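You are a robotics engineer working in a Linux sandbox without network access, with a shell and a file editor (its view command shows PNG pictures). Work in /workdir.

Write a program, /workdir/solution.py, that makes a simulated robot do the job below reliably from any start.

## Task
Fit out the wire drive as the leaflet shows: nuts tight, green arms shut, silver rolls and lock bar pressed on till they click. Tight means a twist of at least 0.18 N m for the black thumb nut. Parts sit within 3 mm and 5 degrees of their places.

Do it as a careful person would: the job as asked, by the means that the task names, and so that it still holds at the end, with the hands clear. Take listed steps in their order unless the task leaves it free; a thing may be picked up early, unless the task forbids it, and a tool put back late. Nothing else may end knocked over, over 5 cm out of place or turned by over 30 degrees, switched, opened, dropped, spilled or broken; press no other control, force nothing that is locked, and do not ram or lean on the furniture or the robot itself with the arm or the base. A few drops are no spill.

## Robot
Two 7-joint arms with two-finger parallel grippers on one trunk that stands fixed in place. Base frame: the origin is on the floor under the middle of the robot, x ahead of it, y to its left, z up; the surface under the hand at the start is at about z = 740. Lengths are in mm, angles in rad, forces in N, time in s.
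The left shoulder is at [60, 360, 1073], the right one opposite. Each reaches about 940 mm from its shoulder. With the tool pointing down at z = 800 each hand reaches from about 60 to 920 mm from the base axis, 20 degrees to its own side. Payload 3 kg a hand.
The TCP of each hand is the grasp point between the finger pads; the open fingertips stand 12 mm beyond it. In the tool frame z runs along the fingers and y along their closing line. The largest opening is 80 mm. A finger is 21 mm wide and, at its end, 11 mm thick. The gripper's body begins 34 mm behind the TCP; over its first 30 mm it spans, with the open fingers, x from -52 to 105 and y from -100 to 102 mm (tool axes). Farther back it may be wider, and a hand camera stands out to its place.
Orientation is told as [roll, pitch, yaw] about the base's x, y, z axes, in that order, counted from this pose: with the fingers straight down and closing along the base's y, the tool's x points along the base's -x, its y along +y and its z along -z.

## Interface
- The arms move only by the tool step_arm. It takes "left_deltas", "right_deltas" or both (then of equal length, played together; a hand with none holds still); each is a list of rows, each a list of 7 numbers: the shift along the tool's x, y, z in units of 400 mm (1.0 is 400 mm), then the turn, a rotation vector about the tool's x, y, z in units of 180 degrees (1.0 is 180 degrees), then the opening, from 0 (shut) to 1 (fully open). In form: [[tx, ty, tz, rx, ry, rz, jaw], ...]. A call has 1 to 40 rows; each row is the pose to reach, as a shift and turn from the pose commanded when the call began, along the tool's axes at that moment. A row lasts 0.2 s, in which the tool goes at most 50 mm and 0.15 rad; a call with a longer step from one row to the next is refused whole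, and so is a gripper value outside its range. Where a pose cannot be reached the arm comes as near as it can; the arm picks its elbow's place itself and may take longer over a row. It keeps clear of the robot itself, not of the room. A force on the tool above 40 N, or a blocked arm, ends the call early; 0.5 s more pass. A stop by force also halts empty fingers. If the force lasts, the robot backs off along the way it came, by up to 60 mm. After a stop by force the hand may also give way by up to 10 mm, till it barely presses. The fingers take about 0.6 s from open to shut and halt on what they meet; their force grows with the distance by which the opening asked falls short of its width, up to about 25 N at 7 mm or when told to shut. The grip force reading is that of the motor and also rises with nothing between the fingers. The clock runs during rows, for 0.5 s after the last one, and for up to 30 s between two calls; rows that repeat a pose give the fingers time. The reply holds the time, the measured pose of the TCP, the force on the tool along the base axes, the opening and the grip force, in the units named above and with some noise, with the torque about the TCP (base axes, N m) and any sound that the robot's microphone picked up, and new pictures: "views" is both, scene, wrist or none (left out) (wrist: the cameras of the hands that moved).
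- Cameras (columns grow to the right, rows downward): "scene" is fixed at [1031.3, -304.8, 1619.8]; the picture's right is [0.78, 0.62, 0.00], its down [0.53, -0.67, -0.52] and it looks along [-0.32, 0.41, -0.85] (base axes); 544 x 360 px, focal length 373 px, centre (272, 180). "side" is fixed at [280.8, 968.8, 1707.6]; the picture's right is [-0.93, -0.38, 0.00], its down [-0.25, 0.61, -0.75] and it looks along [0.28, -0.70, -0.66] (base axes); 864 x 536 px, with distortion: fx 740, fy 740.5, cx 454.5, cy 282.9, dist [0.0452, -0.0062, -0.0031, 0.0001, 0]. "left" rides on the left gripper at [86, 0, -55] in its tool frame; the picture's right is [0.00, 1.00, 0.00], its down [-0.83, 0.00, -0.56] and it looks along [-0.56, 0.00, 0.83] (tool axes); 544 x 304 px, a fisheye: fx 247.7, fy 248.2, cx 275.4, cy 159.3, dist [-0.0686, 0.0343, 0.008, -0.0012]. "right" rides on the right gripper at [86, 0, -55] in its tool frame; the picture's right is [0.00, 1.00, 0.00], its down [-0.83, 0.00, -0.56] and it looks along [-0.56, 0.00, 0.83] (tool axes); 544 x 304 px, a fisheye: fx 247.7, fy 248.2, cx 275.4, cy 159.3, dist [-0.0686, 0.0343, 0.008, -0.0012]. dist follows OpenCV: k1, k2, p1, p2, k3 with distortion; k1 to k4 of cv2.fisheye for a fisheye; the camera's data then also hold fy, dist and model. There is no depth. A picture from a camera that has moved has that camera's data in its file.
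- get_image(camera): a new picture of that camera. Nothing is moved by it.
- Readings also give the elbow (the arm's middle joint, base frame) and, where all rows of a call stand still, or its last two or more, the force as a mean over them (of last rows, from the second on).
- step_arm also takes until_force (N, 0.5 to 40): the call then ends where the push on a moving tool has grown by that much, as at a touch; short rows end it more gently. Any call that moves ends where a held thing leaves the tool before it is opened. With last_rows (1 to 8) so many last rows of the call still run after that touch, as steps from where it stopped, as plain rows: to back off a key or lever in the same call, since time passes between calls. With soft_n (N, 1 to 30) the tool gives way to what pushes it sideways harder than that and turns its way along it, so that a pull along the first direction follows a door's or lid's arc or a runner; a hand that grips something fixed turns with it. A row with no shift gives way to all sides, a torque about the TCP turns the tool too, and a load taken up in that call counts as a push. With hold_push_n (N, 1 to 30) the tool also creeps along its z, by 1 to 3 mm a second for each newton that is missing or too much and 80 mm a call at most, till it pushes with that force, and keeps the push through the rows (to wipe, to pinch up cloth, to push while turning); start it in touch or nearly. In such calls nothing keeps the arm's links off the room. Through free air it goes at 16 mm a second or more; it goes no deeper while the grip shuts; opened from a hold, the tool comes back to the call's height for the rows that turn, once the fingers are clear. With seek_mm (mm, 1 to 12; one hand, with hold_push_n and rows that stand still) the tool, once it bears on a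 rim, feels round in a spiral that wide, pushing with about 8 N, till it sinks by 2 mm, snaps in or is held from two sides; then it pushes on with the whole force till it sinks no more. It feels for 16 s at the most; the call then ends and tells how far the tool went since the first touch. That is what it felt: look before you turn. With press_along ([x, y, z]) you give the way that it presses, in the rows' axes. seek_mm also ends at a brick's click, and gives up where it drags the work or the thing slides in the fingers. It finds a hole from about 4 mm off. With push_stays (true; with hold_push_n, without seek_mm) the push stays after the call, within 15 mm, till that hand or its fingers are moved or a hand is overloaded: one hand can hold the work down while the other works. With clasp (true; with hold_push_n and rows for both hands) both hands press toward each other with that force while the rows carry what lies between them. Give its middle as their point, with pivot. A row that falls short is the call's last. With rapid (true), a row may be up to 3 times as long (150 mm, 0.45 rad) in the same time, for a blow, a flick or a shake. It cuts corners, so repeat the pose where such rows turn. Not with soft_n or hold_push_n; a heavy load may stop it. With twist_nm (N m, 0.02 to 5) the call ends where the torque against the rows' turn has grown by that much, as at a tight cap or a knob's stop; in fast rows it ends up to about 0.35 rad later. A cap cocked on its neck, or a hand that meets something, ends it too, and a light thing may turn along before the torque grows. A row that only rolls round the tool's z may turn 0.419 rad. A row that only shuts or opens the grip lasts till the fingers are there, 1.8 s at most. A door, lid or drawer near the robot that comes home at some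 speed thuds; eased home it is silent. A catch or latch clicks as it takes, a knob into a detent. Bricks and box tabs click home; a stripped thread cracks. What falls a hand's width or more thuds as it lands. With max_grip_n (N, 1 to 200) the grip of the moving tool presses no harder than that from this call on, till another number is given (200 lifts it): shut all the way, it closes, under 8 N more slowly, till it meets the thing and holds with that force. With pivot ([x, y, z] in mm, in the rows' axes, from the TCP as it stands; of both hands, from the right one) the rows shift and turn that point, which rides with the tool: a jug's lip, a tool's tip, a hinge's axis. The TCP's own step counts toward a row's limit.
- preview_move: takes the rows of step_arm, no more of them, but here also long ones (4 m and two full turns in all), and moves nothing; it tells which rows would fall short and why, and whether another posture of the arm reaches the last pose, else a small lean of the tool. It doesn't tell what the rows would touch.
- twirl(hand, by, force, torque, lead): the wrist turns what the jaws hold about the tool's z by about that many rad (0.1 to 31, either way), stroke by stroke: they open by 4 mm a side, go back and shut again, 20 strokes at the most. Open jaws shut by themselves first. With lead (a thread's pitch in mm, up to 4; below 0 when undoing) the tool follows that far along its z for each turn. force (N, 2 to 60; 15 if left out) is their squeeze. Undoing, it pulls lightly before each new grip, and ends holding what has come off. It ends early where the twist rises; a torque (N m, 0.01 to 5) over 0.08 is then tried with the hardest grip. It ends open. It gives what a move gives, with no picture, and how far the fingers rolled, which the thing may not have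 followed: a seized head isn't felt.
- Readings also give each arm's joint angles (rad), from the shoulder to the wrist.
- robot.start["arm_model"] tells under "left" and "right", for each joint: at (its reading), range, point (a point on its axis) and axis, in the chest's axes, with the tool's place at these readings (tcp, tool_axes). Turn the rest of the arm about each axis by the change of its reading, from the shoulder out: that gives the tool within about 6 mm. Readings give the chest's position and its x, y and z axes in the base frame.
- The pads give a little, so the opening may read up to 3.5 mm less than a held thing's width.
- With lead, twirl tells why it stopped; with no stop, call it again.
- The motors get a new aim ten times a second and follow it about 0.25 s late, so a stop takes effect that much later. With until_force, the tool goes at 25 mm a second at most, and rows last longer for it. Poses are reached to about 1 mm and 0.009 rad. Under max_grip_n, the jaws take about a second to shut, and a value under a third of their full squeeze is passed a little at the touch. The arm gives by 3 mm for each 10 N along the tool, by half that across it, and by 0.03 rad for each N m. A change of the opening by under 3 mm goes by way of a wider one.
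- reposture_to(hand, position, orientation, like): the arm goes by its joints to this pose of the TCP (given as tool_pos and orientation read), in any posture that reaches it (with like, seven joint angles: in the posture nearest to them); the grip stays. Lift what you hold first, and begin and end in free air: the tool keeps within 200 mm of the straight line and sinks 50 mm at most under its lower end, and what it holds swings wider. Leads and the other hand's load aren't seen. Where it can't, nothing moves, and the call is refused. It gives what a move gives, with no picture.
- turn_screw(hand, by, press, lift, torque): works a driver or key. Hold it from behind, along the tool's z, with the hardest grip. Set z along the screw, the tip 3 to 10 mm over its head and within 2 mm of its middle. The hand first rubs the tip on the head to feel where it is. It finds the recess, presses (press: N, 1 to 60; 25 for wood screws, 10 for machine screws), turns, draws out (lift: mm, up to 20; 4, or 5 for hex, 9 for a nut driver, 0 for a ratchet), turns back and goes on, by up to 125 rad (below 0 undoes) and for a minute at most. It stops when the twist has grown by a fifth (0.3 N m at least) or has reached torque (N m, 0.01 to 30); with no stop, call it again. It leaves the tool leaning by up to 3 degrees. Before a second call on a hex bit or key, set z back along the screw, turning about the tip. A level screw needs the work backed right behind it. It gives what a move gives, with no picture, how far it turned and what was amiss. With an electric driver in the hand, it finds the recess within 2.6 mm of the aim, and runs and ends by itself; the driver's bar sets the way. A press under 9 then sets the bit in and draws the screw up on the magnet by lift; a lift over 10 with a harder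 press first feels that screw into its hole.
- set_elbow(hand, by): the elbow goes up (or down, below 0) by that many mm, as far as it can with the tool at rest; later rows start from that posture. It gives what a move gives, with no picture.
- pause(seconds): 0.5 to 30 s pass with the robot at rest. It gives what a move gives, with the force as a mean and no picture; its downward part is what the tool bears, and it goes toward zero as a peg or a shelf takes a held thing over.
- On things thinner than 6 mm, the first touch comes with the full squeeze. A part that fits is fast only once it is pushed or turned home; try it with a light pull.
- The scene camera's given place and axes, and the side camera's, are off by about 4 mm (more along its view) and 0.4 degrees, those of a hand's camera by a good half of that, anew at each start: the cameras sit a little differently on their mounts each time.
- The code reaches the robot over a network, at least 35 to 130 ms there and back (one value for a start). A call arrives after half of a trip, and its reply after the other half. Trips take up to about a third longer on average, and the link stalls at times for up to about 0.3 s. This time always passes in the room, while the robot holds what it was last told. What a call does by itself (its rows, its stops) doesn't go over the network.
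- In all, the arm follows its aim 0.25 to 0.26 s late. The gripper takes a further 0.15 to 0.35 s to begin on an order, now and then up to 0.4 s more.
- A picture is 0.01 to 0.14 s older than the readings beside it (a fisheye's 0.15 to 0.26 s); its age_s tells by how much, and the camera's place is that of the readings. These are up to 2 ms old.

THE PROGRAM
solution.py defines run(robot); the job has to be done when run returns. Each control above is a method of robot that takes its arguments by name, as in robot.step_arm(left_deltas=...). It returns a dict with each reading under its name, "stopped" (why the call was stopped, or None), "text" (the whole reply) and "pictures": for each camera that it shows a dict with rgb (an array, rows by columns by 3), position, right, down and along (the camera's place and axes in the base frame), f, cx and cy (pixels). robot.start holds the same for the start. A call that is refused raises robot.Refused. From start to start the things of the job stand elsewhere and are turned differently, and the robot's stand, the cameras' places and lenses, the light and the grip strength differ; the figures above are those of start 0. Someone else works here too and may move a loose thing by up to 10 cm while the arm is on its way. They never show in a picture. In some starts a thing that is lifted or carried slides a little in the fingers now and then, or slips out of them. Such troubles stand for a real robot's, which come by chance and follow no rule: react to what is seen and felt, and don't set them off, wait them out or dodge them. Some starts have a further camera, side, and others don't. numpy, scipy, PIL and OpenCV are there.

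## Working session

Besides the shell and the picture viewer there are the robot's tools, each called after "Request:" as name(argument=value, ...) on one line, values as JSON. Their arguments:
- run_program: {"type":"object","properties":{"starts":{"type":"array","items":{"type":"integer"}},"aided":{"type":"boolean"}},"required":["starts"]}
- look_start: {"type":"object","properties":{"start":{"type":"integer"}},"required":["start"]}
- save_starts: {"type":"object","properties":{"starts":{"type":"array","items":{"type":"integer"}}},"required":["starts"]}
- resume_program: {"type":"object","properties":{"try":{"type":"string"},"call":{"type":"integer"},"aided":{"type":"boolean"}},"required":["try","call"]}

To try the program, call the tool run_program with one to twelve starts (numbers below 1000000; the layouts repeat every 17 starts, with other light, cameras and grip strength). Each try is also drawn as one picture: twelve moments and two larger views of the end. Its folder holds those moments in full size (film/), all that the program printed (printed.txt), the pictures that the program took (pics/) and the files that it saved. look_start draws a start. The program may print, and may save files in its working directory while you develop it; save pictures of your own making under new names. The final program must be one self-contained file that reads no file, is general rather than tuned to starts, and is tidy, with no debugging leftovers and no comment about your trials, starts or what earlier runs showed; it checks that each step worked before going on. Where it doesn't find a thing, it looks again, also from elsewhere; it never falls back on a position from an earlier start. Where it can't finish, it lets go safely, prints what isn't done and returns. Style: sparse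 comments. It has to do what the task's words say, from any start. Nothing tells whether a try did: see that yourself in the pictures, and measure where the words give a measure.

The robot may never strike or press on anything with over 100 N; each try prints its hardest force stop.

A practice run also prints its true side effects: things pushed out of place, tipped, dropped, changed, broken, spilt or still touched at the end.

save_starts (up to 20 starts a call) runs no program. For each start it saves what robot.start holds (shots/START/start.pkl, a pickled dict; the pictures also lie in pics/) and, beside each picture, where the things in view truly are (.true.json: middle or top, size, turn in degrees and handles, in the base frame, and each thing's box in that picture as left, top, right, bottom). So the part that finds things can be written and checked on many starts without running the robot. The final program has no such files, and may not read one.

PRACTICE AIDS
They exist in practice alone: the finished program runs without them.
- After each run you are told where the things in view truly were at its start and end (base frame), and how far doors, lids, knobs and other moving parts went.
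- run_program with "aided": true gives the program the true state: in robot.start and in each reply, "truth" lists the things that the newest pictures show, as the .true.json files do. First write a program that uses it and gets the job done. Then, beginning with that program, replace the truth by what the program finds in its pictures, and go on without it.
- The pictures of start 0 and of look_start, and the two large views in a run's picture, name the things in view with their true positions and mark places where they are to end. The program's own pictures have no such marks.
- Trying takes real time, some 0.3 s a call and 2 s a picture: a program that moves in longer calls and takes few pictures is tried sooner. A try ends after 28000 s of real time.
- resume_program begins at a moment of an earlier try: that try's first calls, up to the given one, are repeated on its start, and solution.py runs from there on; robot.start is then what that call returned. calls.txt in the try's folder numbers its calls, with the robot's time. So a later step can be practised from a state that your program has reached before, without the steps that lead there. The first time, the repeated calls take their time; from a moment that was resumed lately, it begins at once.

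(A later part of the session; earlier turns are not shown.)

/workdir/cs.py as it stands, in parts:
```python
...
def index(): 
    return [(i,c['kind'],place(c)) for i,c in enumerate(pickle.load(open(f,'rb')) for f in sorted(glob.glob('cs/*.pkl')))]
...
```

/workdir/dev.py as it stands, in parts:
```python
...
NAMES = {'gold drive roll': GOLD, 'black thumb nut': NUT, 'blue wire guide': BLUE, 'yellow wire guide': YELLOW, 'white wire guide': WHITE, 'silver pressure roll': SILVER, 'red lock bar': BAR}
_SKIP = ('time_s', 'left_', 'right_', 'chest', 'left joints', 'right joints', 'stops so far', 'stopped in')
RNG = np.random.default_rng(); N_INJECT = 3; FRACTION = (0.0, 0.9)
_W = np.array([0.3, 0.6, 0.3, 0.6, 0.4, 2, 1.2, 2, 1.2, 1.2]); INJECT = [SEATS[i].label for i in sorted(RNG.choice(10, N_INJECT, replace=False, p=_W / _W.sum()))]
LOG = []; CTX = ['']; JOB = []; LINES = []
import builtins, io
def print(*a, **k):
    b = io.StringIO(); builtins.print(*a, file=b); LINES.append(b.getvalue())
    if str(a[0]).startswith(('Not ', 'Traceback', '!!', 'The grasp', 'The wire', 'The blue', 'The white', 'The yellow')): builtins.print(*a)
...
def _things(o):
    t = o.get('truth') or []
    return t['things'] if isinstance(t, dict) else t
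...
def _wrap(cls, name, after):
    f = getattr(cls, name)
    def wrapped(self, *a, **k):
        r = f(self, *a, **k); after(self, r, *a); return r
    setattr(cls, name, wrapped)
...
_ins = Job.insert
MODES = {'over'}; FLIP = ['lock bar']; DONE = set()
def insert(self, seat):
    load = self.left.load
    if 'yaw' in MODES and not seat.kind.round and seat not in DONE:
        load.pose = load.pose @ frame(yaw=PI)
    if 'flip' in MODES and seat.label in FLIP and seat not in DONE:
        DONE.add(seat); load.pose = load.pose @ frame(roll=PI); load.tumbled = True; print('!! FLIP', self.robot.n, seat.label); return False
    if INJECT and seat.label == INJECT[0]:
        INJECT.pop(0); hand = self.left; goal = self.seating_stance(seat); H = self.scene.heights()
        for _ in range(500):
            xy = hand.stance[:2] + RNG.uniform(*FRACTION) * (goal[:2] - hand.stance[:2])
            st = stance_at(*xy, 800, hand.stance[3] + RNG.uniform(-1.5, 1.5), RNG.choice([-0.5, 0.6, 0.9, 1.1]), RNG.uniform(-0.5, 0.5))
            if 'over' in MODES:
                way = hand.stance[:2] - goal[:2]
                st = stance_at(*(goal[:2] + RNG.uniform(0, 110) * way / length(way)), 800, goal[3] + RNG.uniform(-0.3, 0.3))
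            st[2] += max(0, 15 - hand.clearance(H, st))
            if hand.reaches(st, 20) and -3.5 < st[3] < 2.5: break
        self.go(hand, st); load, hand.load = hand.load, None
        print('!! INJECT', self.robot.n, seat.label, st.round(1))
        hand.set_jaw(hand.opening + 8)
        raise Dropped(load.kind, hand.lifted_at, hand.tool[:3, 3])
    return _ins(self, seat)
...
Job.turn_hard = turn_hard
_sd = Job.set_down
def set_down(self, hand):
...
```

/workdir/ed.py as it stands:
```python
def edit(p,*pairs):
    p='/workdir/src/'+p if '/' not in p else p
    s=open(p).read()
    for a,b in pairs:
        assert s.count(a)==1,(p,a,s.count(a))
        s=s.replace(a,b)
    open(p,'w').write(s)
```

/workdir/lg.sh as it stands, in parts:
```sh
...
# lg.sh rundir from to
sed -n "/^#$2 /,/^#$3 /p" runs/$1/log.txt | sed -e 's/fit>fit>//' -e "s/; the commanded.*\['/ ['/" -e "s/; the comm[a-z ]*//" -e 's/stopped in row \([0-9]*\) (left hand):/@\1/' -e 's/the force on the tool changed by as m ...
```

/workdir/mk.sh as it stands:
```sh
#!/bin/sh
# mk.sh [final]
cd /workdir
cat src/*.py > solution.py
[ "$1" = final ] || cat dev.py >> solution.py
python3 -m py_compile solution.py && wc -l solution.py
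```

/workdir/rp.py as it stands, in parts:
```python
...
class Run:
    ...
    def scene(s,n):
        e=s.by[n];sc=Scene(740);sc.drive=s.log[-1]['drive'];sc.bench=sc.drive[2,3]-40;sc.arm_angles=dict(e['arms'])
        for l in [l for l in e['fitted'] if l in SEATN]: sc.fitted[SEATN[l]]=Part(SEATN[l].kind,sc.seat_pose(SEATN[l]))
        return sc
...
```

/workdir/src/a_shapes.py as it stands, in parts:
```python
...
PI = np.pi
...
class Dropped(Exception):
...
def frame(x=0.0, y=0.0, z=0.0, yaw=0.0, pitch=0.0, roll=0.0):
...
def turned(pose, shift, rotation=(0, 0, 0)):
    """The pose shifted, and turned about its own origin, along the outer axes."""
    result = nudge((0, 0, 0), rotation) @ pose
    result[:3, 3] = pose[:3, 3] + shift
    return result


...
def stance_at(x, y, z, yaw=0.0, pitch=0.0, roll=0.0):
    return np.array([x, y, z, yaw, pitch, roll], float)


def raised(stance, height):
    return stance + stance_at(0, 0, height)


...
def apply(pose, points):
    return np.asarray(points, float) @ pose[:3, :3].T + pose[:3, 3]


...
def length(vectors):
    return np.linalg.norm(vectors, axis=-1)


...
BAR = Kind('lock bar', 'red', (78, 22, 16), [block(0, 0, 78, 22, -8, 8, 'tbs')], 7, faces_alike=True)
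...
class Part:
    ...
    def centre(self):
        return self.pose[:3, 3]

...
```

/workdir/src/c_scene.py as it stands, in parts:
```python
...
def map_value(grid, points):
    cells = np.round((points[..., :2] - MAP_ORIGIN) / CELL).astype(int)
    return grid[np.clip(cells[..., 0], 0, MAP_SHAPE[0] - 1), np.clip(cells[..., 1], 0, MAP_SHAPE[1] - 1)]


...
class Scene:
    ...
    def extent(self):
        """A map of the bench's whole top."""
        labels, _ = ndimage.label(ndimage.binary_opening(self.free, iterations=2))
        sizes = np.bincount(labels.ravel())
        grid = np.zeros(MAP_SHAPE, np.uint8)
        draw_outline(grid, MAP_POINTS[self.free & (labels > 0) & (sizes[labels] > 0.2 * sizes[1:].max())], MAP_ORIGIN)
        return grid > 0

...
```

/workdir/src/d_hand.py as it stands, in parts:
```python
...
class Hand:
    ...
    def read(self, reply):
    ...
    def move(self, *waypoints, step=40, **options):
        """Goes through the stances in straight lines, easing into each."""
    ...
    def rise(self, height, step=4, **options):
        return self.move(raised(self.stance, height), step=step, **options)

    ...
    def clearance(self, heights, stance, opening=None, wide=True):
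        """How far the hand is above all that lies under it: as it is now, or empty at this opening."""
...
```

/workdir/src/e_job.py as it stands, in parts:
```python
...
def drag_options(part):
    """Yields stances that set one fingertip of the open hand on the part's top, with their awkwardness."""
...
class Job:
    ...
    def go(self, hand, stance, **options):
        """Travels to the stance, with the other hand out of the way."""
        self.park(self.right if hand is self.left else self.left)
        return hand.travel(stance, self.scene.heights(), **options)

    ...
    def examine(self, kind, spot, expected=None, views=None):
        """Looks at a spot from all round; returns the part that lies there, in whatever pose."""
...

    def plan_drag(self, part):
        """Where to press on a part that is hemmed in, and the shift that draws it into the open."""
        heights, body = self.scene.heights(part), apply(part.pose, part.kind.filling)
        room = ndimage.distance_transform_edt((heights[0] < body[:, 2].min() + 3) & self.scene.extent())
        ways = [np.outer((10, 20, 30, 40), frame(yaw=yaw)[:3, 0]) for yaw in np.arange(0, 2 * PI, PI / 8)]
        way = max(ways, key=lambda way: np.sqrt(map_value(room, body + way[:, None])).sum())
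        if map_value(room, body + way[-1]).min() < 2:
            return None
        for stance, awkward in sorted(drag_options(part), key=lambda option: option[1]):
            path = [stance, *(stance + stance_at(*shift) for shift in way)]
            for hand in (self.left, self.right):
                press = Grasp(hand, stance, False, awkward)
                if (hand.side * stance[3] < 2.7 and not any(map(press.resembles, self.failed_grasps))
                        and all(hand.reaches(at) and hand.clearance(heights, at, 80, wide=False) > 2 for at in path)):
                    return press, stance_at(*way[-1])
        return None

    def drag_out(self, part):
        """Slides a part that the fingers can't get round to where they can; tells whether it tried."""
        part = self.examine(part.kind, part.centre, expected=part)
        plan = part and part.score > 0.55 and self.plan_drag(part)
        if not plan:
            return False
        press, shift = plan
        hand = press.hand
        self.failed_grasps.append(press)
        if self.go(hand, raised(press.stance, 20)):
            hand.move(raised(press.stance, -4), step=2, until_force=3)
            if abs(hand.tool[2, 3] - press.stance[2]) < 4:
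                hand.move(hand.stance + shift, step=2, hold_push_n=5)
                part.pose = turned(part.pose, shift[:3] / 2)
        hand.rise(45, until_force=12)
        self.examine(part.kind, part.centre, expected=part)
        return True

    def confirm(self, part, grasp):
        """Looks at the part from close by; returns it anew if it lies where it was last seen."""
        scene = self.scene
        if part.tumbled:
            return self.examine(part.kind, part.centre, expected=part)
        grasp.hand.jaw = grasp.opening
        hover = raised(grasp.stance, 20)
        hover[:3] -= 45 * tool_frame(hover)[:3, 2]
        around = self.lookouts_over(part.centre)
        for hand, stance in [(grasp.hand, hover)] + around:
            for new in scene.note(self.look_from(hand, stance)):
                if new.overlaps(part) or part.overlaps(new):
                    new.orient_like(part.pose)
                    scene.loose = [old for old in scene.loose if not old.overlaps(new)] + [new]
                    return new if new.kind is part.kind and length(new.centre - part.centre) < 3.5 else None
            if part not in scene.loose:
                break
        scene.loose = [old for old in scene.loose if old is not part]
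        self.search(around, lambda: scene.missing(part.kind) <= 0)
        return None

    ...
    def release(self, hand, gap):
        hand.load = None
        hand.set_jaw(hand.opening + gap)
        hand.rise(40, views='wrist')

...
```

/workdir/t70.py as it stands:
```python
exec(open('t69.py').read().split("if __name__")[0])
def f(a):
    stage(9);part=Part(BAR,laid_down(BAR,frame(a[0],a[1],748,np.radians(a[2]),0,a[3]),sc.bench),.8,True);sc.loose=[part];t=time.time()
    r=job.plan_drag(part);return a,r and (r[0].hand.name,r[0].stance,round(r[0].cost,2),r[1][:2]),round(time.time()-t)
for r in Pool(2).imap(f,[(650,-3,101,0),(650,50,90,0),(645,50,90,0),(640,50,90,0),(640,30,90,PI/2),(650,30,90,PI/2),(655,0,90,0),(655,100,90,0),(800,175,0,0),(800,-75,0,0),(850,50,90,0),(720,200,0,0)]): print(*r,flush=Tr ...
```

```bash
cd /workdir && cat > e71.py <<'E'
from ed import edit
s=open('src/e_job.py').read()
a=s.index('    def plan_drag(');b=s.index('    def confirm(')
s=s[:a]+'''    def plan_drag(self, part):
        """Where to press on a part that is hemmed in, and the shift that draws it toward the open."""
        heights, body = self.scene.heights(part, margins=(0, 1, 2)), apply(part.pose, part.kind.filling)
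        room = ndimage.distance_transform_edt((heights[0] < body[:, 2].min() + 3) & self.scene.extent())
        ways = [np.outer(range(0, 41, 10), frame(yaw=yaw)[:3, 0]) for yaw in np.arange(0, 2 * PI, PI / 8)]
        way = max(ways, key=lambda way: np.sqrt(map_value(room, body + way[:, None])).sum())
        blocked = (map_value(room, body + way[:, None]) == 0).mean(1)
        if blocked.max() > blocked[0] + 0.03:
            return None
        for stance, awkward in sorted(drag_options(part), key=lambda option: option[1]):
            path = [stance + stance_at(*shift) for shift in way]
            for press in (Grasp(hand, stance, False, awkward) for hand in (self.left, self.right)):
                if (press.hand.side * stance[3] < 2.7 and all(map(press.hand.reaches, path))
                        and all(press.hand.clearance(heights, at, 80) > 2 for at in path)
                        and not any(map(press.resembles, self.failed_grasps))):
                    return press, way[-1]
        return None

    def drag_out(self, part):
        """Slides a part that the fingers can't get round to where they can; tells whether it tried."""
        part = self.examine(part.kind, part.centre, expected=part)
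        plan = part and part.score > 0.55 and self.plan_drag(part)
        if not plan:
            return False
        press, shift = plan
        hand, hand.jaw = press.hand, 80
        self.failed_grasps.append(press)
        if self.go(hand, raised(press.stance, 25)):
            hand.move(raised(press.stance, -4), step=2, until_force=3)
            if hand.tool[2, 3] < press.stance[2] + 4:
                hand.move(*[hand.stance] * 7, hand.stance + stance_at(*shift), step=2.6, hold_push_n=5)
                part.pose = turned(part.pose, shift / 2)
        hand.rise(45, until_force=12)
        self.examine(part.kind, part.centre, expected=part)
        return True

'''+s[b:]
s=s.replace("hand, hand.jaw = press.hand, 80\n","hand = press.hand\n        hand.jaw = 80\n")
open('src/e_job.py','w').write(s)
edit('/workdir/dev.py',
("MODES = {'over'};","MODES = {'wall'};"),
("N_INJECT = 3;","N_INJECT = 2;"),
("LOG = []; CTX","INJECT = [l for l in INJECT if l != 'lock bar'][:1] + ['lock bar']\nLOG = []; CTX"),
("""    if INJECT and seat.label == INJECT[0]:
""","""    if 'wall' in MODES and INJECT and seat.label == INJECT[0]:
        INJECT.pop(0); hand = self.left; kind = seat.kind; H = self.scene.heights()
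        for _ in range(50):
            y = RNG.uniform(-25, 125)
            if all(length(p.centre[:2] - [625, y]) > 75 for p in self.scene.loose): break
        z = self.scene.bench + kind.size[2] / 2 + kind.grip_height
        st = stance_at(590, y, z, RNG.uniform(-0.15, 0.15) - PI / 2)
        self.go(hand, raised(st, 15)); hand.move(raised(st, -4), step=2, until_force=3); self.release(hand, 10)
        hand.jaw = 0; r = kind.size[1] / 2
        st = stance_at(590 - r - 25, y, self.scene.bench + 18, 0, -0.7)
        self.scene.loose.append(Part(kind, frame(590, y, 740 + kind.size[2] / 2, PI / 2))); self.go(hand, raised(st, 45)); self.scene.loose.pop()
        hand.move(st, step=4, until_force=5)
        hand.move(stance_at(RNG.uniform(650, 668) - 2 * r - 15.8 + (6 if kind is BAR else 0.3 * r), *st[1:]), step=3, until_force=4)
        hand.move(hand.stance + stance_at(-15, 0, 5), step=4); hand.rise(60, views='wrist')
        print('!! WALL', self.robot.n, seat.label, [(t['centre'], t['yaw'], t['tilt']) for t in LOG[-1]['truth'] + _things(self.robot.r.get_image(camera='left')) if NAMES.get(t['name']) is kind and length(np.subtract(t['centre'][:2], [640, y])) < 50][:1])
        raise Dropped(kind, np.array([640, y, 750]), np.array([640, y, 750]))
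    if INJECT and seat.label == INJECT[0]:
"""),
("_sd = Job.set_down","_wrap(Job, 'drag_out', lambda job, r, part: print('!! DRAG', job.robot.n, r, part.kind.name, part.centre.round(), [p.centre.round() for p in job.scene.loose if p.kind is part.kind]))\n_sd = Job.set_down"))
E
python3 e71.py; sed -i 's/r\[1\]\[:2\]/r[1][:2]/' t70.py; OMP_NUM_THREADS=1 OPENBLAS_NUM_THREADS=1 python3 t70.py; ./mk.sh
```

```text
(650, -3, 101, 0) ('right', array([610.84, -32.97, 767.67,   2.62,   0.  ,   0.  ]), np.float64(0.96), array([-40.,   0.])) 18
(650, 50, 90, 0) None 75
(645, 50, 90, 0) ('left', array([598.11,  86.75, 767.67,  -2.36,   0.  ,   0.  ]), np.float64(1.15), array([-40.,   0.])) 27
(640, 50, 90, 0) ('left', array([593.03,  76.5 , 767.67,  -2.09,   0.  ,   0.  ]), np.float64(0.3), array([-40.,   0.])) 3
(640, 30, 90, 1.5707963267948966) ('right', array([604.18,  -1.82, 773.67,   2.36,   0.  ,   0.  ]), np.float64(0.13), array([-40.,   0.])) 1
(650, 30, 90, 1.5707963267948966) ('right', array([603.11,   5.25, 773.67,   2.36,   0.  ,   0.  ]), np.float64(0.93), array([-40.,   0.])) 18
(655, 0, 90, 0) ('left', array([660.84, -71.97, 767.67,   0.52,   0.  ,   0.  ]), np.float64(1.64), array([-40.,   0.])) 55
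(655, 100, 90, 0) ('left', array([660.84, 171.97, 767.67,  -0.52,   0.  ,   0.  ]), np.float64(1.64), array([-40.,   0.])) 47
(800, 175, 0, 0) ('left', array([756.53, 194.65, 767.67,  -1.83,   0.  ,   0.  ]), np.float64(0.27), array([15.31, 36.96])) 1
(800, -75, 0, 0) ('right', array([756.53, -94.65, 767.67,   1.83,   0.  ,   0.  ]), np.float64(0.27), array([ 15.31, -36.96])) 1
(850, 50, 90, 0) None 5
(720, 200, 0, 0) ('left', array([688.18, 231.82, 767.67,  -2.36,   0.  ,   0.  ]), np.float64(0.0), array([ 0., 40.])) 0
2011 solution.py
```

Request:
run_program(starts=[432,433,434,435,436,437,438,439], aided=true)

```text
start 432: the program ran to its end; ended at 1158 s after 286 calls; force stops 1, the hardest at 40 N; side effects: none; picture: runs/056_start432/film.png
truly, at the start (base frame, mm): gold drive roll middle [678.0, 222.0, 746.0], turned -71.0 degrees; gold drive roll middle [589.0, 282.0, 746.0], turned -71.0 degrees; blue wire guide middle [719.0, 400.0, 757.0], turned -76.0 degrees; yellow wire guide middle [822.0, 298.0, 757.0], turned -117.0 degrees; white wire guide middle [747.0, 248.0, 757.0], turned -83.0 degrees; black thumb nut middle [799.0, 230.0, 752.0], turned -90.0 degrees; silver pressure roll middle [597.0, -152.0, 746.0], turned -60.0 degrees; black thumb nut middle [792.0, 364.0, 752.0], turned -122.0 degrees; silver pressure roll middle [687.0, -237.0, 746.0], turned -85.0 degrees; red lock bar middle [907.0, -193.0, 748.0], turned -118.0 degrees; right pressure arm middle [789.0, -12.0, 787.0], turned to 45.0 degrees (shut 0.0, open 45.0); left pressure arm middle [789.0, 112.0, 787.0], turned to 45.0 degrees (shut 0.0, open 45.0)
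truly, at the end (base frame, mm): gold drive roll middle [695.0, 14.0, 792.0], turned -166.0 degrees; gold drive roll middle [694.0, 86.0, 792.0], turned -108.0 degrees; blue wire guide middle [715.0, 128.0, 797.0], turned -90.0 degrees; yellow wire guide middle [715.0, 50.0, 797.0], turned -90.0 degrees; white wire guide middle [715.0, -28.0, 797.0], turned -90.0 degrees; black thumb nut middle [695.0, 86.0, 810.0], turned -161.0 degrees; silver pressure roll middle [736.0, 86.0, 792.0], turned -10.0 degrees; black thumb nut middle [694.0, 14.0, 810.0], turned 167.0 degrees; silver pressure roll middle [736.0, 14.0, 792.0], turned -36.0 degrees; red lock bar middle [779.0, 50.0, 812.0], turned -90.0 degrees
truly, parts that move: right pressure arm turns from 0 (shut) to 45 (open) degrees: 45 at the start, -0 to 45 on the way, 0.1 at the end; left pressure arm turns from 0 (shut) to 45 (open) degrees: 45 at the start, -0 to 45 on the way, 0.4 at the end
!! WALL 42 right gold roll [([593.0, 38.0, 746.0], -96.0, 0)]
!! WALL 232 lock bar [([606.0, 99.0, 748.0], -90.0, 0)]
!! SET 259 l lock 600 217 t0
The wire drive is fitted out
cpu 143 wall 978 pics 105

start 433: the program ran to its end; ended at 1777 s after 398 calls; force stops 1, the hardest at 40 N; side effects: none; picture: runs/056_start433/film.png
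truly, at the start (base frame, mm): gold drive roll middle [659.0, 261.0, 746.0], turned -65.0 degrees; gold drive roll middle [680.0, 333.0, 746.0], turned -96.0 degrees; blue wire guide middle [853.0, 382.0, 757.0], turned -101.0 degrees; yellow wire guide middle [790.0, 369.0, 757.0], turned -123.0 degrees; white wire guide middle [830.0, 233.0, 757.0], turned -93.0 degrees; black thumb nut middle [764.0, 222.0, 752.0], turned -102.0 degrees; silver pressure roll middle [589.0, -116.0, 746.0], turned -100.0 degrees; black thumb nut middle [744.0, 294.0, 752.0], turned -78.0 degrees; silver pressure roll middle [671.0, -192.0, 746.0], turned -129.0 degrees; red lock bar middle [814.0, -181.0, 748.0], turned -90.0 degrees; right pressure arm middle [789.0, -12.0, 787.0], turned to 45.0 degrees (shut 0.0, open 45.0); left pressure arm middle [789.0, 112.0, 787.0], turned to 45.0 degrees (shut 0.0, open 45.0)
truly, at the end (base frame, mm): gold drive roll middle [694.0, 86.0, 792.0], turned -104.0 degrees; gold drive roll middle [695.0, 14.0, 792.0], turned -136.0 degrees; blue wire guide middle [715.0, 128.0, 797.0], turned -90.0 degrees; yellow wire guide middle [715.0, 50.0, 797.0], turned -90.0 degrees; white wire guide middle [715.0, -28.0, 797.0], turned -90.0 degrees; black thumb nut middle [695.0, 14.0, 810.0], turned -169.0 degrees; silver pressure roll middle [735.0, 86.0, 792.0], turned -153.0 degrees; black thumb nut middle [695.0, 86.0, 810.0], turned -142.0 degrees; silver pressure roll middle [735.0, 14.0, 792.0], turned -78.0 degrees; red lock bar middle [779.0, 50.0, 812.0], turned -90.0 degrees
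truly, parts that move: right pressure arm turns from 0 (shut) to 45 (open) degrees: 45 at the start, -0 to 45 on the way, -0 at the end; left pressure arm turns from 0 (shut) to 45 (open) degrees: 45 at the start, -0 to 45 on the way, -0 at the end
!! WALL 149 yellow guide [([620.0, -14.0, 746.0], -88.0, 90)]
The yellow guide slipped out of the fingers
!! SET 173 r yellow 604 0 t90
!! SET 189 r yellow 595 60 t90
!! SET 204 l yellow 669 315 t90
!! SET 227 l yellow 678 341 t0
!! WALL 327 lock bar [([618.0, 106.0, 748.0], -90.0, 0)]
!! SET 353 l lock 599 182 t0
!! SET 369 l lock 594 180 t0
The wire drive is fitted out
cpu 381 wall 1663 pics 148

start 434: the program ran to its end; ended at 1953 s after 439 calls; force stops 1, the hardest at 40 N; side effects: none; picture: runs/056_start434/film.png
truly, at the start (base frame, mm): gold drive roll middle [617.0, 179.0, 746.0], turned -91.0 degrees; gold drive roll middle [703.0, 376.0, 746.0], turned -78.0 degrees; blue wire guide middle [794.0, 360.0, 757.0], turned -90.0 degrees; yellow wire guide middle [784.0, 241.0, 757.0], turned -100.0 degrees; white wire guide middle [861.0, 286.0, 757.0], turned -85.0 degrees; black thumb nut middle [817.0, 185.0, 752.0], turned -72.0 degrees; silver pressure roll middle [688.0, -129.0, 746.0], turned -80.0 degrees; black thumb nut middle [674.0, 295.0, 752.0], turned -115.0 degrees; silver pressure roll middle [633.0, -246.0, 746.0], turned -111.0 degrees; red lock bar middle [883.0, -206.0, 748.0], turned -56.0 degrees; left pressure arm middle [789.0, 112.0, 787.0], turned to 45.0 degrees (shut 0.0, open 45.0); right pressure arm middle [789.0, -12.0, 787.0], turned to 45.0 degrees (shut 0.0, open 45.0)
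truly, at the end (base frame, mm): gold drive roll middle [695.0, 86.0, 792.0], turned -131.0 degrees; gold drive roll middle [695.0, 14.0, 792.0], turned -118.0 degrees; blue wire guide middle [715.0, 128.0, 797.0], turned -90.0 degrees; yellow wire guide middle [715.0, 50.0, 797.0], turned -90.0 degrees; white wire guide middle [715.0, -28.0, 797.0], turned -90.0 degrees; black thumb nut middle [694.0, 14.0, 810.0], turned -97.0 degrees; silver pressure roll middle [736.0, 86.0, 792.0], turned -140.0 degrees; black thumb nut middle [694.0, 86.0, 810.0], turned 178.0 degrees; silver pressure roll middle [736.0, 14.0, 792.0], turned -59.0 degrees; red lock bar middle [779.0, 50.0, 812.0], turned -90.0 degrees
truly, parts that move: left pressure arm turns from 0 (shut) to 45 (open) degrees: 45 at the start, -0 to 45 on the way, 0.1 at the end; right pressure arm turns from 0 (shut) to 45 (open) degrees: 45 at the start, -0 to 45 on the way, 0.3 at the end
!! WALL 169 yellow guide [([624.0, -22.0, 746.0], -89.0, 90)]
The yellow guide slipped out of the fingers
!! SET 193 r yellow 601 2 t90
!! SET 209 r yellow 594 0 t90
!! SET 225 r yellow 594 0 t90
!! SET 242 r yellow 581 1 t90
!! SET 258 r yellow 580 0 t90
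!! SET 274 l yellow 670 314 t90
!! SET 297 l yellow 675 340 t0
!! WALL 390 lock bar [([599.0, 114.0, 748.0], -90.0, 0)]
!! SET 416 l lock 597 148 t0
The wire drive is fitted out
cpu 464 wall 1841 pics 157

start 435: the program ran to its end; ended at 1436 s after 354 calls; force stops 1, the hardest at 40 N; side effects: none; picture: runs/056_start435/film.png
truly, at the start (base frame, mm): gold drive roll middle [703.0, 258.0, 746.0], turned -112.0 degrees; gold drive roll middle [670.0, 341.0, 746.0], turned -106.0 degrees; blue wire guide middle [813.0, 400.0, 757.0], turned -121.0 degrees; yellow wire guide middle [734.0, 332.0, 757.0], turned -98.0 degrees; white wire guide middle [849.0, 279.0, 757.0], turned -96.0 degrees; black thumb nut middle [803.0, 263.0, 752.0], turned -92.0 degrees; silver pressure roll middle [622.0, -128.0, 746.0], turned -60.0 degrees; black thumb nut middle [803.0, 347.0, 752.0], turned -69.0 degrees; silver pressure roll middle [661.0, -279.0, 746.0], turned -111.0 degrees; red lock bar middle [898.0, -193.0, 748.0], turned -80.0 degrees; left pressure arm middle [789.0, 112.0, 787.0], turned to 45.0 degrees (shut 0.0, open 45.0); right pressure arm middle [789.0, -12.0, 787.0], turned to 45.0 degrees (shut 0.0, open 45.0)
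truly, at the end (base frame, mm): gold drive roll middle [694.0, 14.0, 792.0], turned -153.0 degrees; gold drive roll middle [695.0, 86.0, 792.0], turned -146.0 degrees; blue wire guide middle [715.0, 128.0, 797.0], turned -90.0 degrees; yellow wire guide middle [715.0, 50.0, 797.0], turned -90.0 degrees; white wire guide middle [715.0, -28.0, 797.0], turned -90.0 degrees; black thumb nut middle [694.0, 86.0, 810.0], turned 149.0 degrees; silver pressure roll middle [735.0, 86.0, 792.0], turned 10.0 degrees; black thumb nut middle [694.0, 14.0, 810.0], turned -130.0 degrees; silver pressure roll middle [736.0, 14.0, 792.0], turned -61.0 degrees; red lock bar middle [779.0, 50.0, 812.0], turned -90.0 degrees
truly, parts that move: left pressure arm turns from 0 (shut) to 45 (open) degrees: 45 at the start, -0 to 45 on the way, -0 at the end; right pressure arm turns from 0 (shut) to 45 (open) degrees: 45 at the start, -0 to 45 on the way, 0.7 at the end
!! WALL 52 left thumb nut [([625.0, 100.0, 752.0], -147.0, 0)]
!! SET 80 l thumb 594 104 t0
!! WALL 285 lock bar [([596.0, 35.0, 748.0], -86.0, 0)]
!! SET 311 r lock 582 28 t0
!! SET 329 r lock 579 120 t0
The wire drive is fitted out
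cpu 221 wall 1260 pics 138

start 436: the program ran to its end; ended at 1292 s after 316 calls; force stops 2, the hardest at 40 N; side effects: none; picture: runs/056_start436/film.png
truly, at the start (base frame, mm): gold drive roll middle [594.0, 221.0, 746.0], turned -53.0 degrees; gold drive roll middle [646.0, 376.0, 746.0], turned -57.0 degrees; blue wire guide middle [724.0, 355.0, 757.0], turned -56.0 degrees; yellow wire guide middle [775.0, 234.0, 757.0], turned -57.0 degrees; white wire guide middle [768.0, 301.0, 757.0], turned -88.0 degrees; black thumb nut middle [674.0, 265.0, 752.0], turned -56.0 degrees; silver pressure roll middle [652.0, -146.0, 746.0], turned -100.0 degrees; black thumb nut middle [837.0, 198.0, 752.0], turned -63.0 degrees; silver pressure roll middle [651.0, -229.0, 746.0], turned -120.0 degrees; red lock bar middle [790.0, -231.0, 748.0], turned -93.0 degrees; right pressure arm middle [789.0, -12.0, 787.0], turned to 45.0 degrees (shut 0.0, open 45.0); left pressure arm middle [789.0, 112.0, 787.0], turned to 45.0 degrees (shut 0.0, open 45.0)
truly, at the end (base frame, mm): gold drive roll middle [695.0, 14.0, 792.0], turned -93.0 degrees; gold drive roll middle [695.0, 86.0, 792.0], turned -98.0 degrees; blue wire guide middle [715.0, 128.0, 797.0], turned -90.0 degrees; yellow wire guide middle [715.0, 50.0, 797.0], turned -90.0 degrees; white wire guide middle [715.0, -28.0, 797.0], turned -90.0 degrees; black thumb nut middle [695.0, 86.0, 810.0], turned -118.0 degrees; silver pressure roll middle [736.0, 86.0, 792.0], turned -123.0 degrees; black thumb nut middle [694.0, 14.0, 810.0], turned -89.0 degrees; silver pressure roll middle [736.0, 14.0, 792.0], turned -70.0 degrees; red lock bar middle [779.0, 50.0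, 812.0], turned -90.0 degrees
truly, parts that move: right pressure arm turns from 0 (shut) to 45 (open) degrees: 45 at the start, -0 to 45 on the way, 0.2 at the end; left pressure arm turns from 0 (shut) to 45 (open) degrees: 45 at the start, -0 to 45 on the way, 0.3 at the end
!! WALL 170 left silver roll [([595.0, 104.0, 746.0], -143.0, 0)]
!! WALL 250 lock bar [([594.0, 56.0, 748.0], -95.0, 0)]
The grasp of a lock bar failed
The wire drive is fitted out
cpu 175 wall 1168 pics 114

start 437: the program ran to its end; ended at 2145 s after 463 calls; force stops 2, the hardest at 40 N; side effects: none; picture: runs/056_start437/film.png
truly, at the start (base frame, mm): gold drive roll middle [638.0, 239.0, 746.0], turned -122.0 degrees; gold drive roll middle [612.0, 307.0, 746.0], turned -83.0 degrees; blue wire guide middle [820.0, 389.0, 757.0], turned -98.0 degrees; yellow wire guide middle [767.0, 315.0, 757.0], turned -80.0 degrees; white wire guide middle [801.0, 267.0, 757.0], turned -117.0 degrees; black thumb nut middle [739.0, 271.0, 752.0], turned -85.0 degrees; silver pressure roll middle [615.0, -164.0, 746.0], turned -75.0 degrees; black thumb nut middle [714.0, 356.0, 752.0], turned -78.0 degrees; silver pressure roll middle [716.0, -233.0, 746.0], turned -115.0 degrees; red lock bar middle [832.0, -196.0, 748.0], turned -88.0 degrees; right pressure arm middle [789.0, -12.0, 787.0], turned to 45.0 degrees (shut 0.0, open 45.0); left pressure arm middle [789.0, 112.0, 787.0], turned to 45.0 degrees (shut 0.0, open 45.0)
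truly, at the end (base frame, mm): gold drive roll middle [695.0, 14.0, 792.0], turned -162.0 degrees; gold drive roll middle [695.0, 86.0, 792.0], turned -123.0 degrees; blue wire guide middle [715.0, 128.0, 797.0], turned -90.0 degrees; yellow wire guide middle [715.0, 50.0, 797.0], turned -90.0 degrees; white wire guide middle [715.0, -28.0, 797.0], turned -90.0 degrees; black thumb nut middle [695.0, 14.0, 810.0], turned -128.0 degrees; silver pressure roll middle [735.0, 86.0, 792.0], turned -24.0 degrees; black thumb nut middle [694.0, 86.0, 810.0], turned -145.0 degrees; silver pressure roll middle [736.0, 14.0, 792.0], turned -65.0 degrees; red lock bar middle [779.0, 50.0, 812.0], turned -90.0 degrees
truly, parts that move: right pressure arm turns from 0 (shut) to 45 (open) degrees: 45 at the start, -0 to 45 on the way, 0.2 at the end; left pressure arm turns from 0 (shut) to 45 (open) degrees: 45 at the start, -0 to 45 on the way, -0 at the end
!! SLID 104 blue wire guide off(tool) [ 0.8 -0.3 -2.6] tilt 1
!! WALL 127 white guide [([621.0, 50.0, 746.0], -89.0, 90)]
The white guide slipped out of the fingers
!! SET 151 r white 603 45 t90
!! SET 167 r white 593 45 t90
!! SET 182 l white 639 285 t90
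!! SET 206 l white 634 310 t0
!! WALL 311 lock bar [([639.0, 42.0, 748.0], -90.0, 0)]
!! DRAG 363 True lock bar [639.  42. 746.] [array([630.,  41., 746.])]
!! DRAG 406 True lock bar [630.  41. 746.] [array([613.,  42., 746.])]
The grasp of a lock bar failed
!! SET 436 r lock 604 -85 t0
The wire drive is fitted out
cpu 721 wall 2174 pics 195

start 438: the program ran to its end; ended at 1378 s after 350 calls; force stops 1, the hardest at 40 N; side effects: none; picture: runs/056_start438/film.png
truly, at the start (base frame, mm): gold drive roll middle [634.0, 219.0, 746.0], turned -76.0 degrees; gold drive roll middle [583.0, 350.0, 746.0], turned -95.0 degrees; blue wire guide middle [775.0, 308.0, 757.0], turned -124.0 degrees; yellow wire guide middle [939.0, 241.0, 757.0], turned -98.0 degrees; white wire guide middle [806.0, 202.0, 757.0], turned -76.0 degrees; black thumb nut middle [753.0, 255.0, 752.0], turned -75.0 degrees; silver pressure roll middle [639.0, -141.0, 746.0], turned -104.0 degrees; black thumb nut middle [812.0, 377.0, 752.0], turned -80.0 degrees; silver pressure roll middle [601.0, -245.0, 746.0], turned -115.0 degrees; red lock bar middle [782.0, -169.0, 748.0], turned -123.0 degrees; right pressure arm middle [789.0, -12.0, 787.0], turned to 45.0 degrees (shut 0.0, open 45.0); left pressure arm middle [789.0, 112.0, 787.0], turned to 45.0 degrees (shut 0.0, open 45.0)
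truly, at the end (base frame, mm): gold drive roll middle [695.0, 86.0, 792.0], turned -174.0 degrees; gold drive roll middle [695.0, 14.0, 792.0], turned -136.0 degrees; blue wire guide middle [715.0, 128.0, 797.0], turned -90.0 degrees; yellow wire guide middle [715.0, 50.0, 797.0], turned -90.0 degrees; white wire guide middle [715.0, -28.0, 797.0], turned -90.0 degrees; black thumb nut middle [695.0, 86.0, 810.0], turned -140.0 degrees; silver pressure roll middle [736.0, 86.0, 792.0], turned -43.0 degrees; black thumb nut middle [695.0, 14.0, 810.0], turned -131.0 degrees; silver pressure roll middle [736.0, 14.0, 792.0], turned -66.0 degrees; red lock bar middle [659.0, 8.0, 748.0], turned -90.0 degrees
truly, parts that move: right pressure arm turns from 0 (shut) to 45 (open) degrees: 45 at the start, -0 to 45 on the way, 0.4 at the end; left pressure arm turns from 0 (shut) to 45 (open) degrees: 45 at the start, -0 to 45 on the way, 0.7 at the end
!! WALL 32 left gold roll [([591.0, 118.0, 746.0], -113.0, 0)]
!! EX 39 gold 461 36 759 t90 s0.45 ?
!! EX 46 gold 470 205 745 t180 s0.35 ?
!! WALL 262 lock bar [([659.0, 8.0, 748.0], -90.0, 0)]
Not done: lock bar; no lock bar was found within reach
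cpu 155 wall 1097 pics 156

start 439: the program ran to its end; ended at 1592 s after 374 calls; force stops 2, the hardest at 40 N; side effects: none; picture: runs/056_start439/film.png
truly, at the start (base frame, mm): gold drive roll middle [649.0, 187.0, 746.0], turned -111.0 degrees; gold drive roll middle [705.0, 348.0, 746.0], turned -67.0 degrees; blue wire guide middle [827.0, 383.0, 757.0], turned -90.0 degrees; yellow wire guide middle [847.0, 204.0, 757.0], turned -62.0 degrees; white wire guide middle [828.0, 263.0, 757.0], turned -51.0 degrees; black thumb nut middle [760.0, 267.0, 752.0], turned -99.0 degrees; silver pressure roll middle [608.0, -69.0, 746.0], turned -103.0 degrees; black thumb nut middle [683.0, 260.0, 752.0], turned -92.0 degrees; silver pressure roll middle [727.0, -188.0, 746.0], turned -85.0 degrees; red lock bar middle [793.0, -132.0, 748.0], turned -106.0 degrees; right pressure arm middle [789.0, -12.0, 787.0], turned to 45.0 degrees (shut 0.0, open 45.0); left pressure arm middle [789.0, 112.0, 787.0], turned to 45.0 degrees (shut 0.0, open 45.0)
truly, at the end (base frame, mm): gold drive roll middle [695.0, 14.0, 792.0], turned -151.0 degrees; gold drive roll middle [694.0, 86.0, 792.0], turned -107.0 degrees; blue wire guide middle [715.0, 128.0, 797.0], turned -90.0 degrees; yellow wire guide middle [715.0, 50.0, 797.0], turned -90.0 degrees; white wire guide middle [715.0, -28.0, 797.0], turned -90.0 degrees; black thumb nut middle [695.0, 86.0, 810.0], turned -161.0 degrees; silver pressure roll middle [736.0, 86.0, 792.0], turned -103.0 degrees; black thumb nut middle [694.0, 14.0, 810.0], turned 164.0 degrees; silver pressure roll middle [736.0, 14.0, 792.0], turned -25.0 degrees; red lock bar middle [779.0, 50.0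, 812.0], turned -90.0 degrees
truly, parts that move: right pressure arm turns from 0 (shut) to 45 (open) degrees: 45 at the start, -0 to 45 on the way, 0.4 at the end; left pressure arm turns from 0 (shut) to 45 (open) degrees: 45 at the start, -0 to 45 on the way, 0.4 at the end
!! WALL 81 right thumb nut [([621.0, 83.0, 752.0], -124.0, 0)]
!! SET 112 l thumb 595 90 t0
!! WALL 272 lock bar [([633.0, 95.0, 748.0], -90.0, 0)]
!! DRAG 324 True lock bar [633.  95. 747.] [array([625.,  95., 747.])]
!! SET 349 r lock 606 201 t0
The wire drive is fitted out
cpu 435 wall 1594 pics 156
```

```bash
cd /workdir && for s in 432 433 434 435 436 437 438 439; do echo == $s; grep -h "above 40\|40 N\|overload\|blocked" runs/056_start$s/log.txt | sed 's/fit>fit>//' | cut -c1-230; done; grep -h "drag_out>move" runs/056_start43[79]/log.txt | sed 's/fit>fit>//' | cut -c1-170
```

```text
== 432
#220 926 l insert>go>travel>move  p[589.9, 97.8, 788.3] o[-0.002, 0.0, -1.478] j21.4 F[0.1, 0.4, 0.1] E1287 stopped in row 15 (left hand): the force on the tool passed its limit at 40 N (the readings are from after the 
== 433
#315 1457 l insert>go>travel>move  p[588.3, 107.2, 788.6] o[0.002, -0.002, -1.672] j21.6 F[0.4, 0.0, 0.2] E1288 stopped in row 16 (left hand): the force on the tool passed its limit at 40 N (the readings are from after the 
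== 434
#378 1753 l insert>go>travel>move  p[589.6, 113.1, 788.2] o[0.002, -0.002, -1.651] j21.9 F[1.3, -0.4, 0.2] E1290 stopped in row 16 (left hand): the force on the tool passed its limit at 40 N (the readings are from after the 
== 435
#273 1115 l insert>go>travel>move  p[591.3, 33.9, 787.7] o[0.004, 0.0, -1.433] j21.7 F[-0.4, 1.2, -0.4] E1273 stopped in row 15 (left hand): the force on the tool passed its limit at 40 N (the readings are from after the 
== 436
#158 758 l insert>go>travel>move  p[589.3, 100.3, 788.5] o[-0.005, 0.001, -1.627] j39.1 F[1.5, -0.7, -1.1] E1284 stopped in row 16 (left hand): the force on the tool passed its limit at 40 N (the readings are from after the 
#238 997 l insert>go>travel>move  p[590.6, 57.7, 787.5] o[0.005, 0.0, -1.721] j21.5 F[0.2, 0.2, 0.0] E1263 stopped in row 15 (left hand): the force on the tool passed its limit at 40 N (the readings are from after the 
== 437
#299 1351 l insert>go>travel>move  p[589.2, 43.9, 787.9] o[0.002, -0.002, -1.62] j21.6 F[-0.9, 0.6, 1.0] E1272 stopped in row 14 (left hand): the force on the tool passed its limit at 40 N (the readings are from after the 
#398 1798 r fetch>drag_out>move {'hold_push_n': 5} p[559.9, 8.3, 767.3] o[-0.012, 0.002, 2.354] j79.5 F[-1.6, 0.7, 2.4] E1263 stopped in row 23 (right hand): the force on the tool passed its limit at 40 N (the readings are from af
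== 438
The left thumb nut is tight: 0.40 N m
#249 1024 l insert>go>travel>move  p[589.0, 7.3, 787.5] o[0.005, -0.001, -1.426] j21.6 F[0.3, 1.3, -0.5] E1266 stopped in row 16 (left hand): the force on the tool passed its limit at 40 N (the readings are from after the 
== 439
#69 362 l insert>go>travel>move  p[588.7, 83.3, 787.9] o[0.0, -0.002, -1.468] j27.4 F[-0.7, -0.1, 0.5] E1284 stopped in row 14 (left hand): the force on the tool passed its limit at 40 N (the readings are from after the 
#260 1101 l insert>go>travel>move  p[589.3, 95.1, 788.8] o[-0.007, 0.0, -1.691] j21.4 F[1.7, -1.5, 0.5] E1287 stopped in row 15 (left hand): the force on the tool passed its limit at 40 N (the readings are from after the 
#354 1582 r fetch>drag_out>move {'until_force': 3} p[592.2, 19.4, 768.0] o[0.002, 0.003, 2.096] j80.0 F[-0.2, 0.4, -0.3] E1243 stopped in row 13 (right hand): the force o
#355 1588 r fetch>drag_out>move {'hold_push_n': 5} p[552.1, 18.8, 760.8] o[-0.002, 0.003, 2.098] j80.0 F[-0.7, 0.2, -0.4] E1260  
#397 1793 r fetch>drag_out>move {'until_force': 3} p[598.7, 8.3, 768.1] o[0.005, 0.0, 2.353] j80.0 F[0.0, 0.2, -0.4] E1244 stopped in row 14 (right hand): the force on th
#398 1798 r fetch>drag_out>move {'hold_push_n': 5} p[559.9, 8.3, 767.3] o[-0.012, 0.002, 2.354] j79.5 F[-1.6, 0.7, 2.4] E1263 stopped in row 23 (right hand): the force on
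#315 1342 l fetch>drag_out>move {'until_force': 3} p[610.3, 134.3, 769.3] o[-0.002, 0.002, -2.62] j80.0 F[-0.7, 0.0, 0.5] E1254 stopped in row 14 (left hand): the force o
#316 1347 l fetch>drag_out>move {'hold_push_n': 5} p[570.5, 133.8, 765.2] o[0.002, -0.002, -2.62] j80.0 F[-0.1, 0.3, -0.7] E1275  
```

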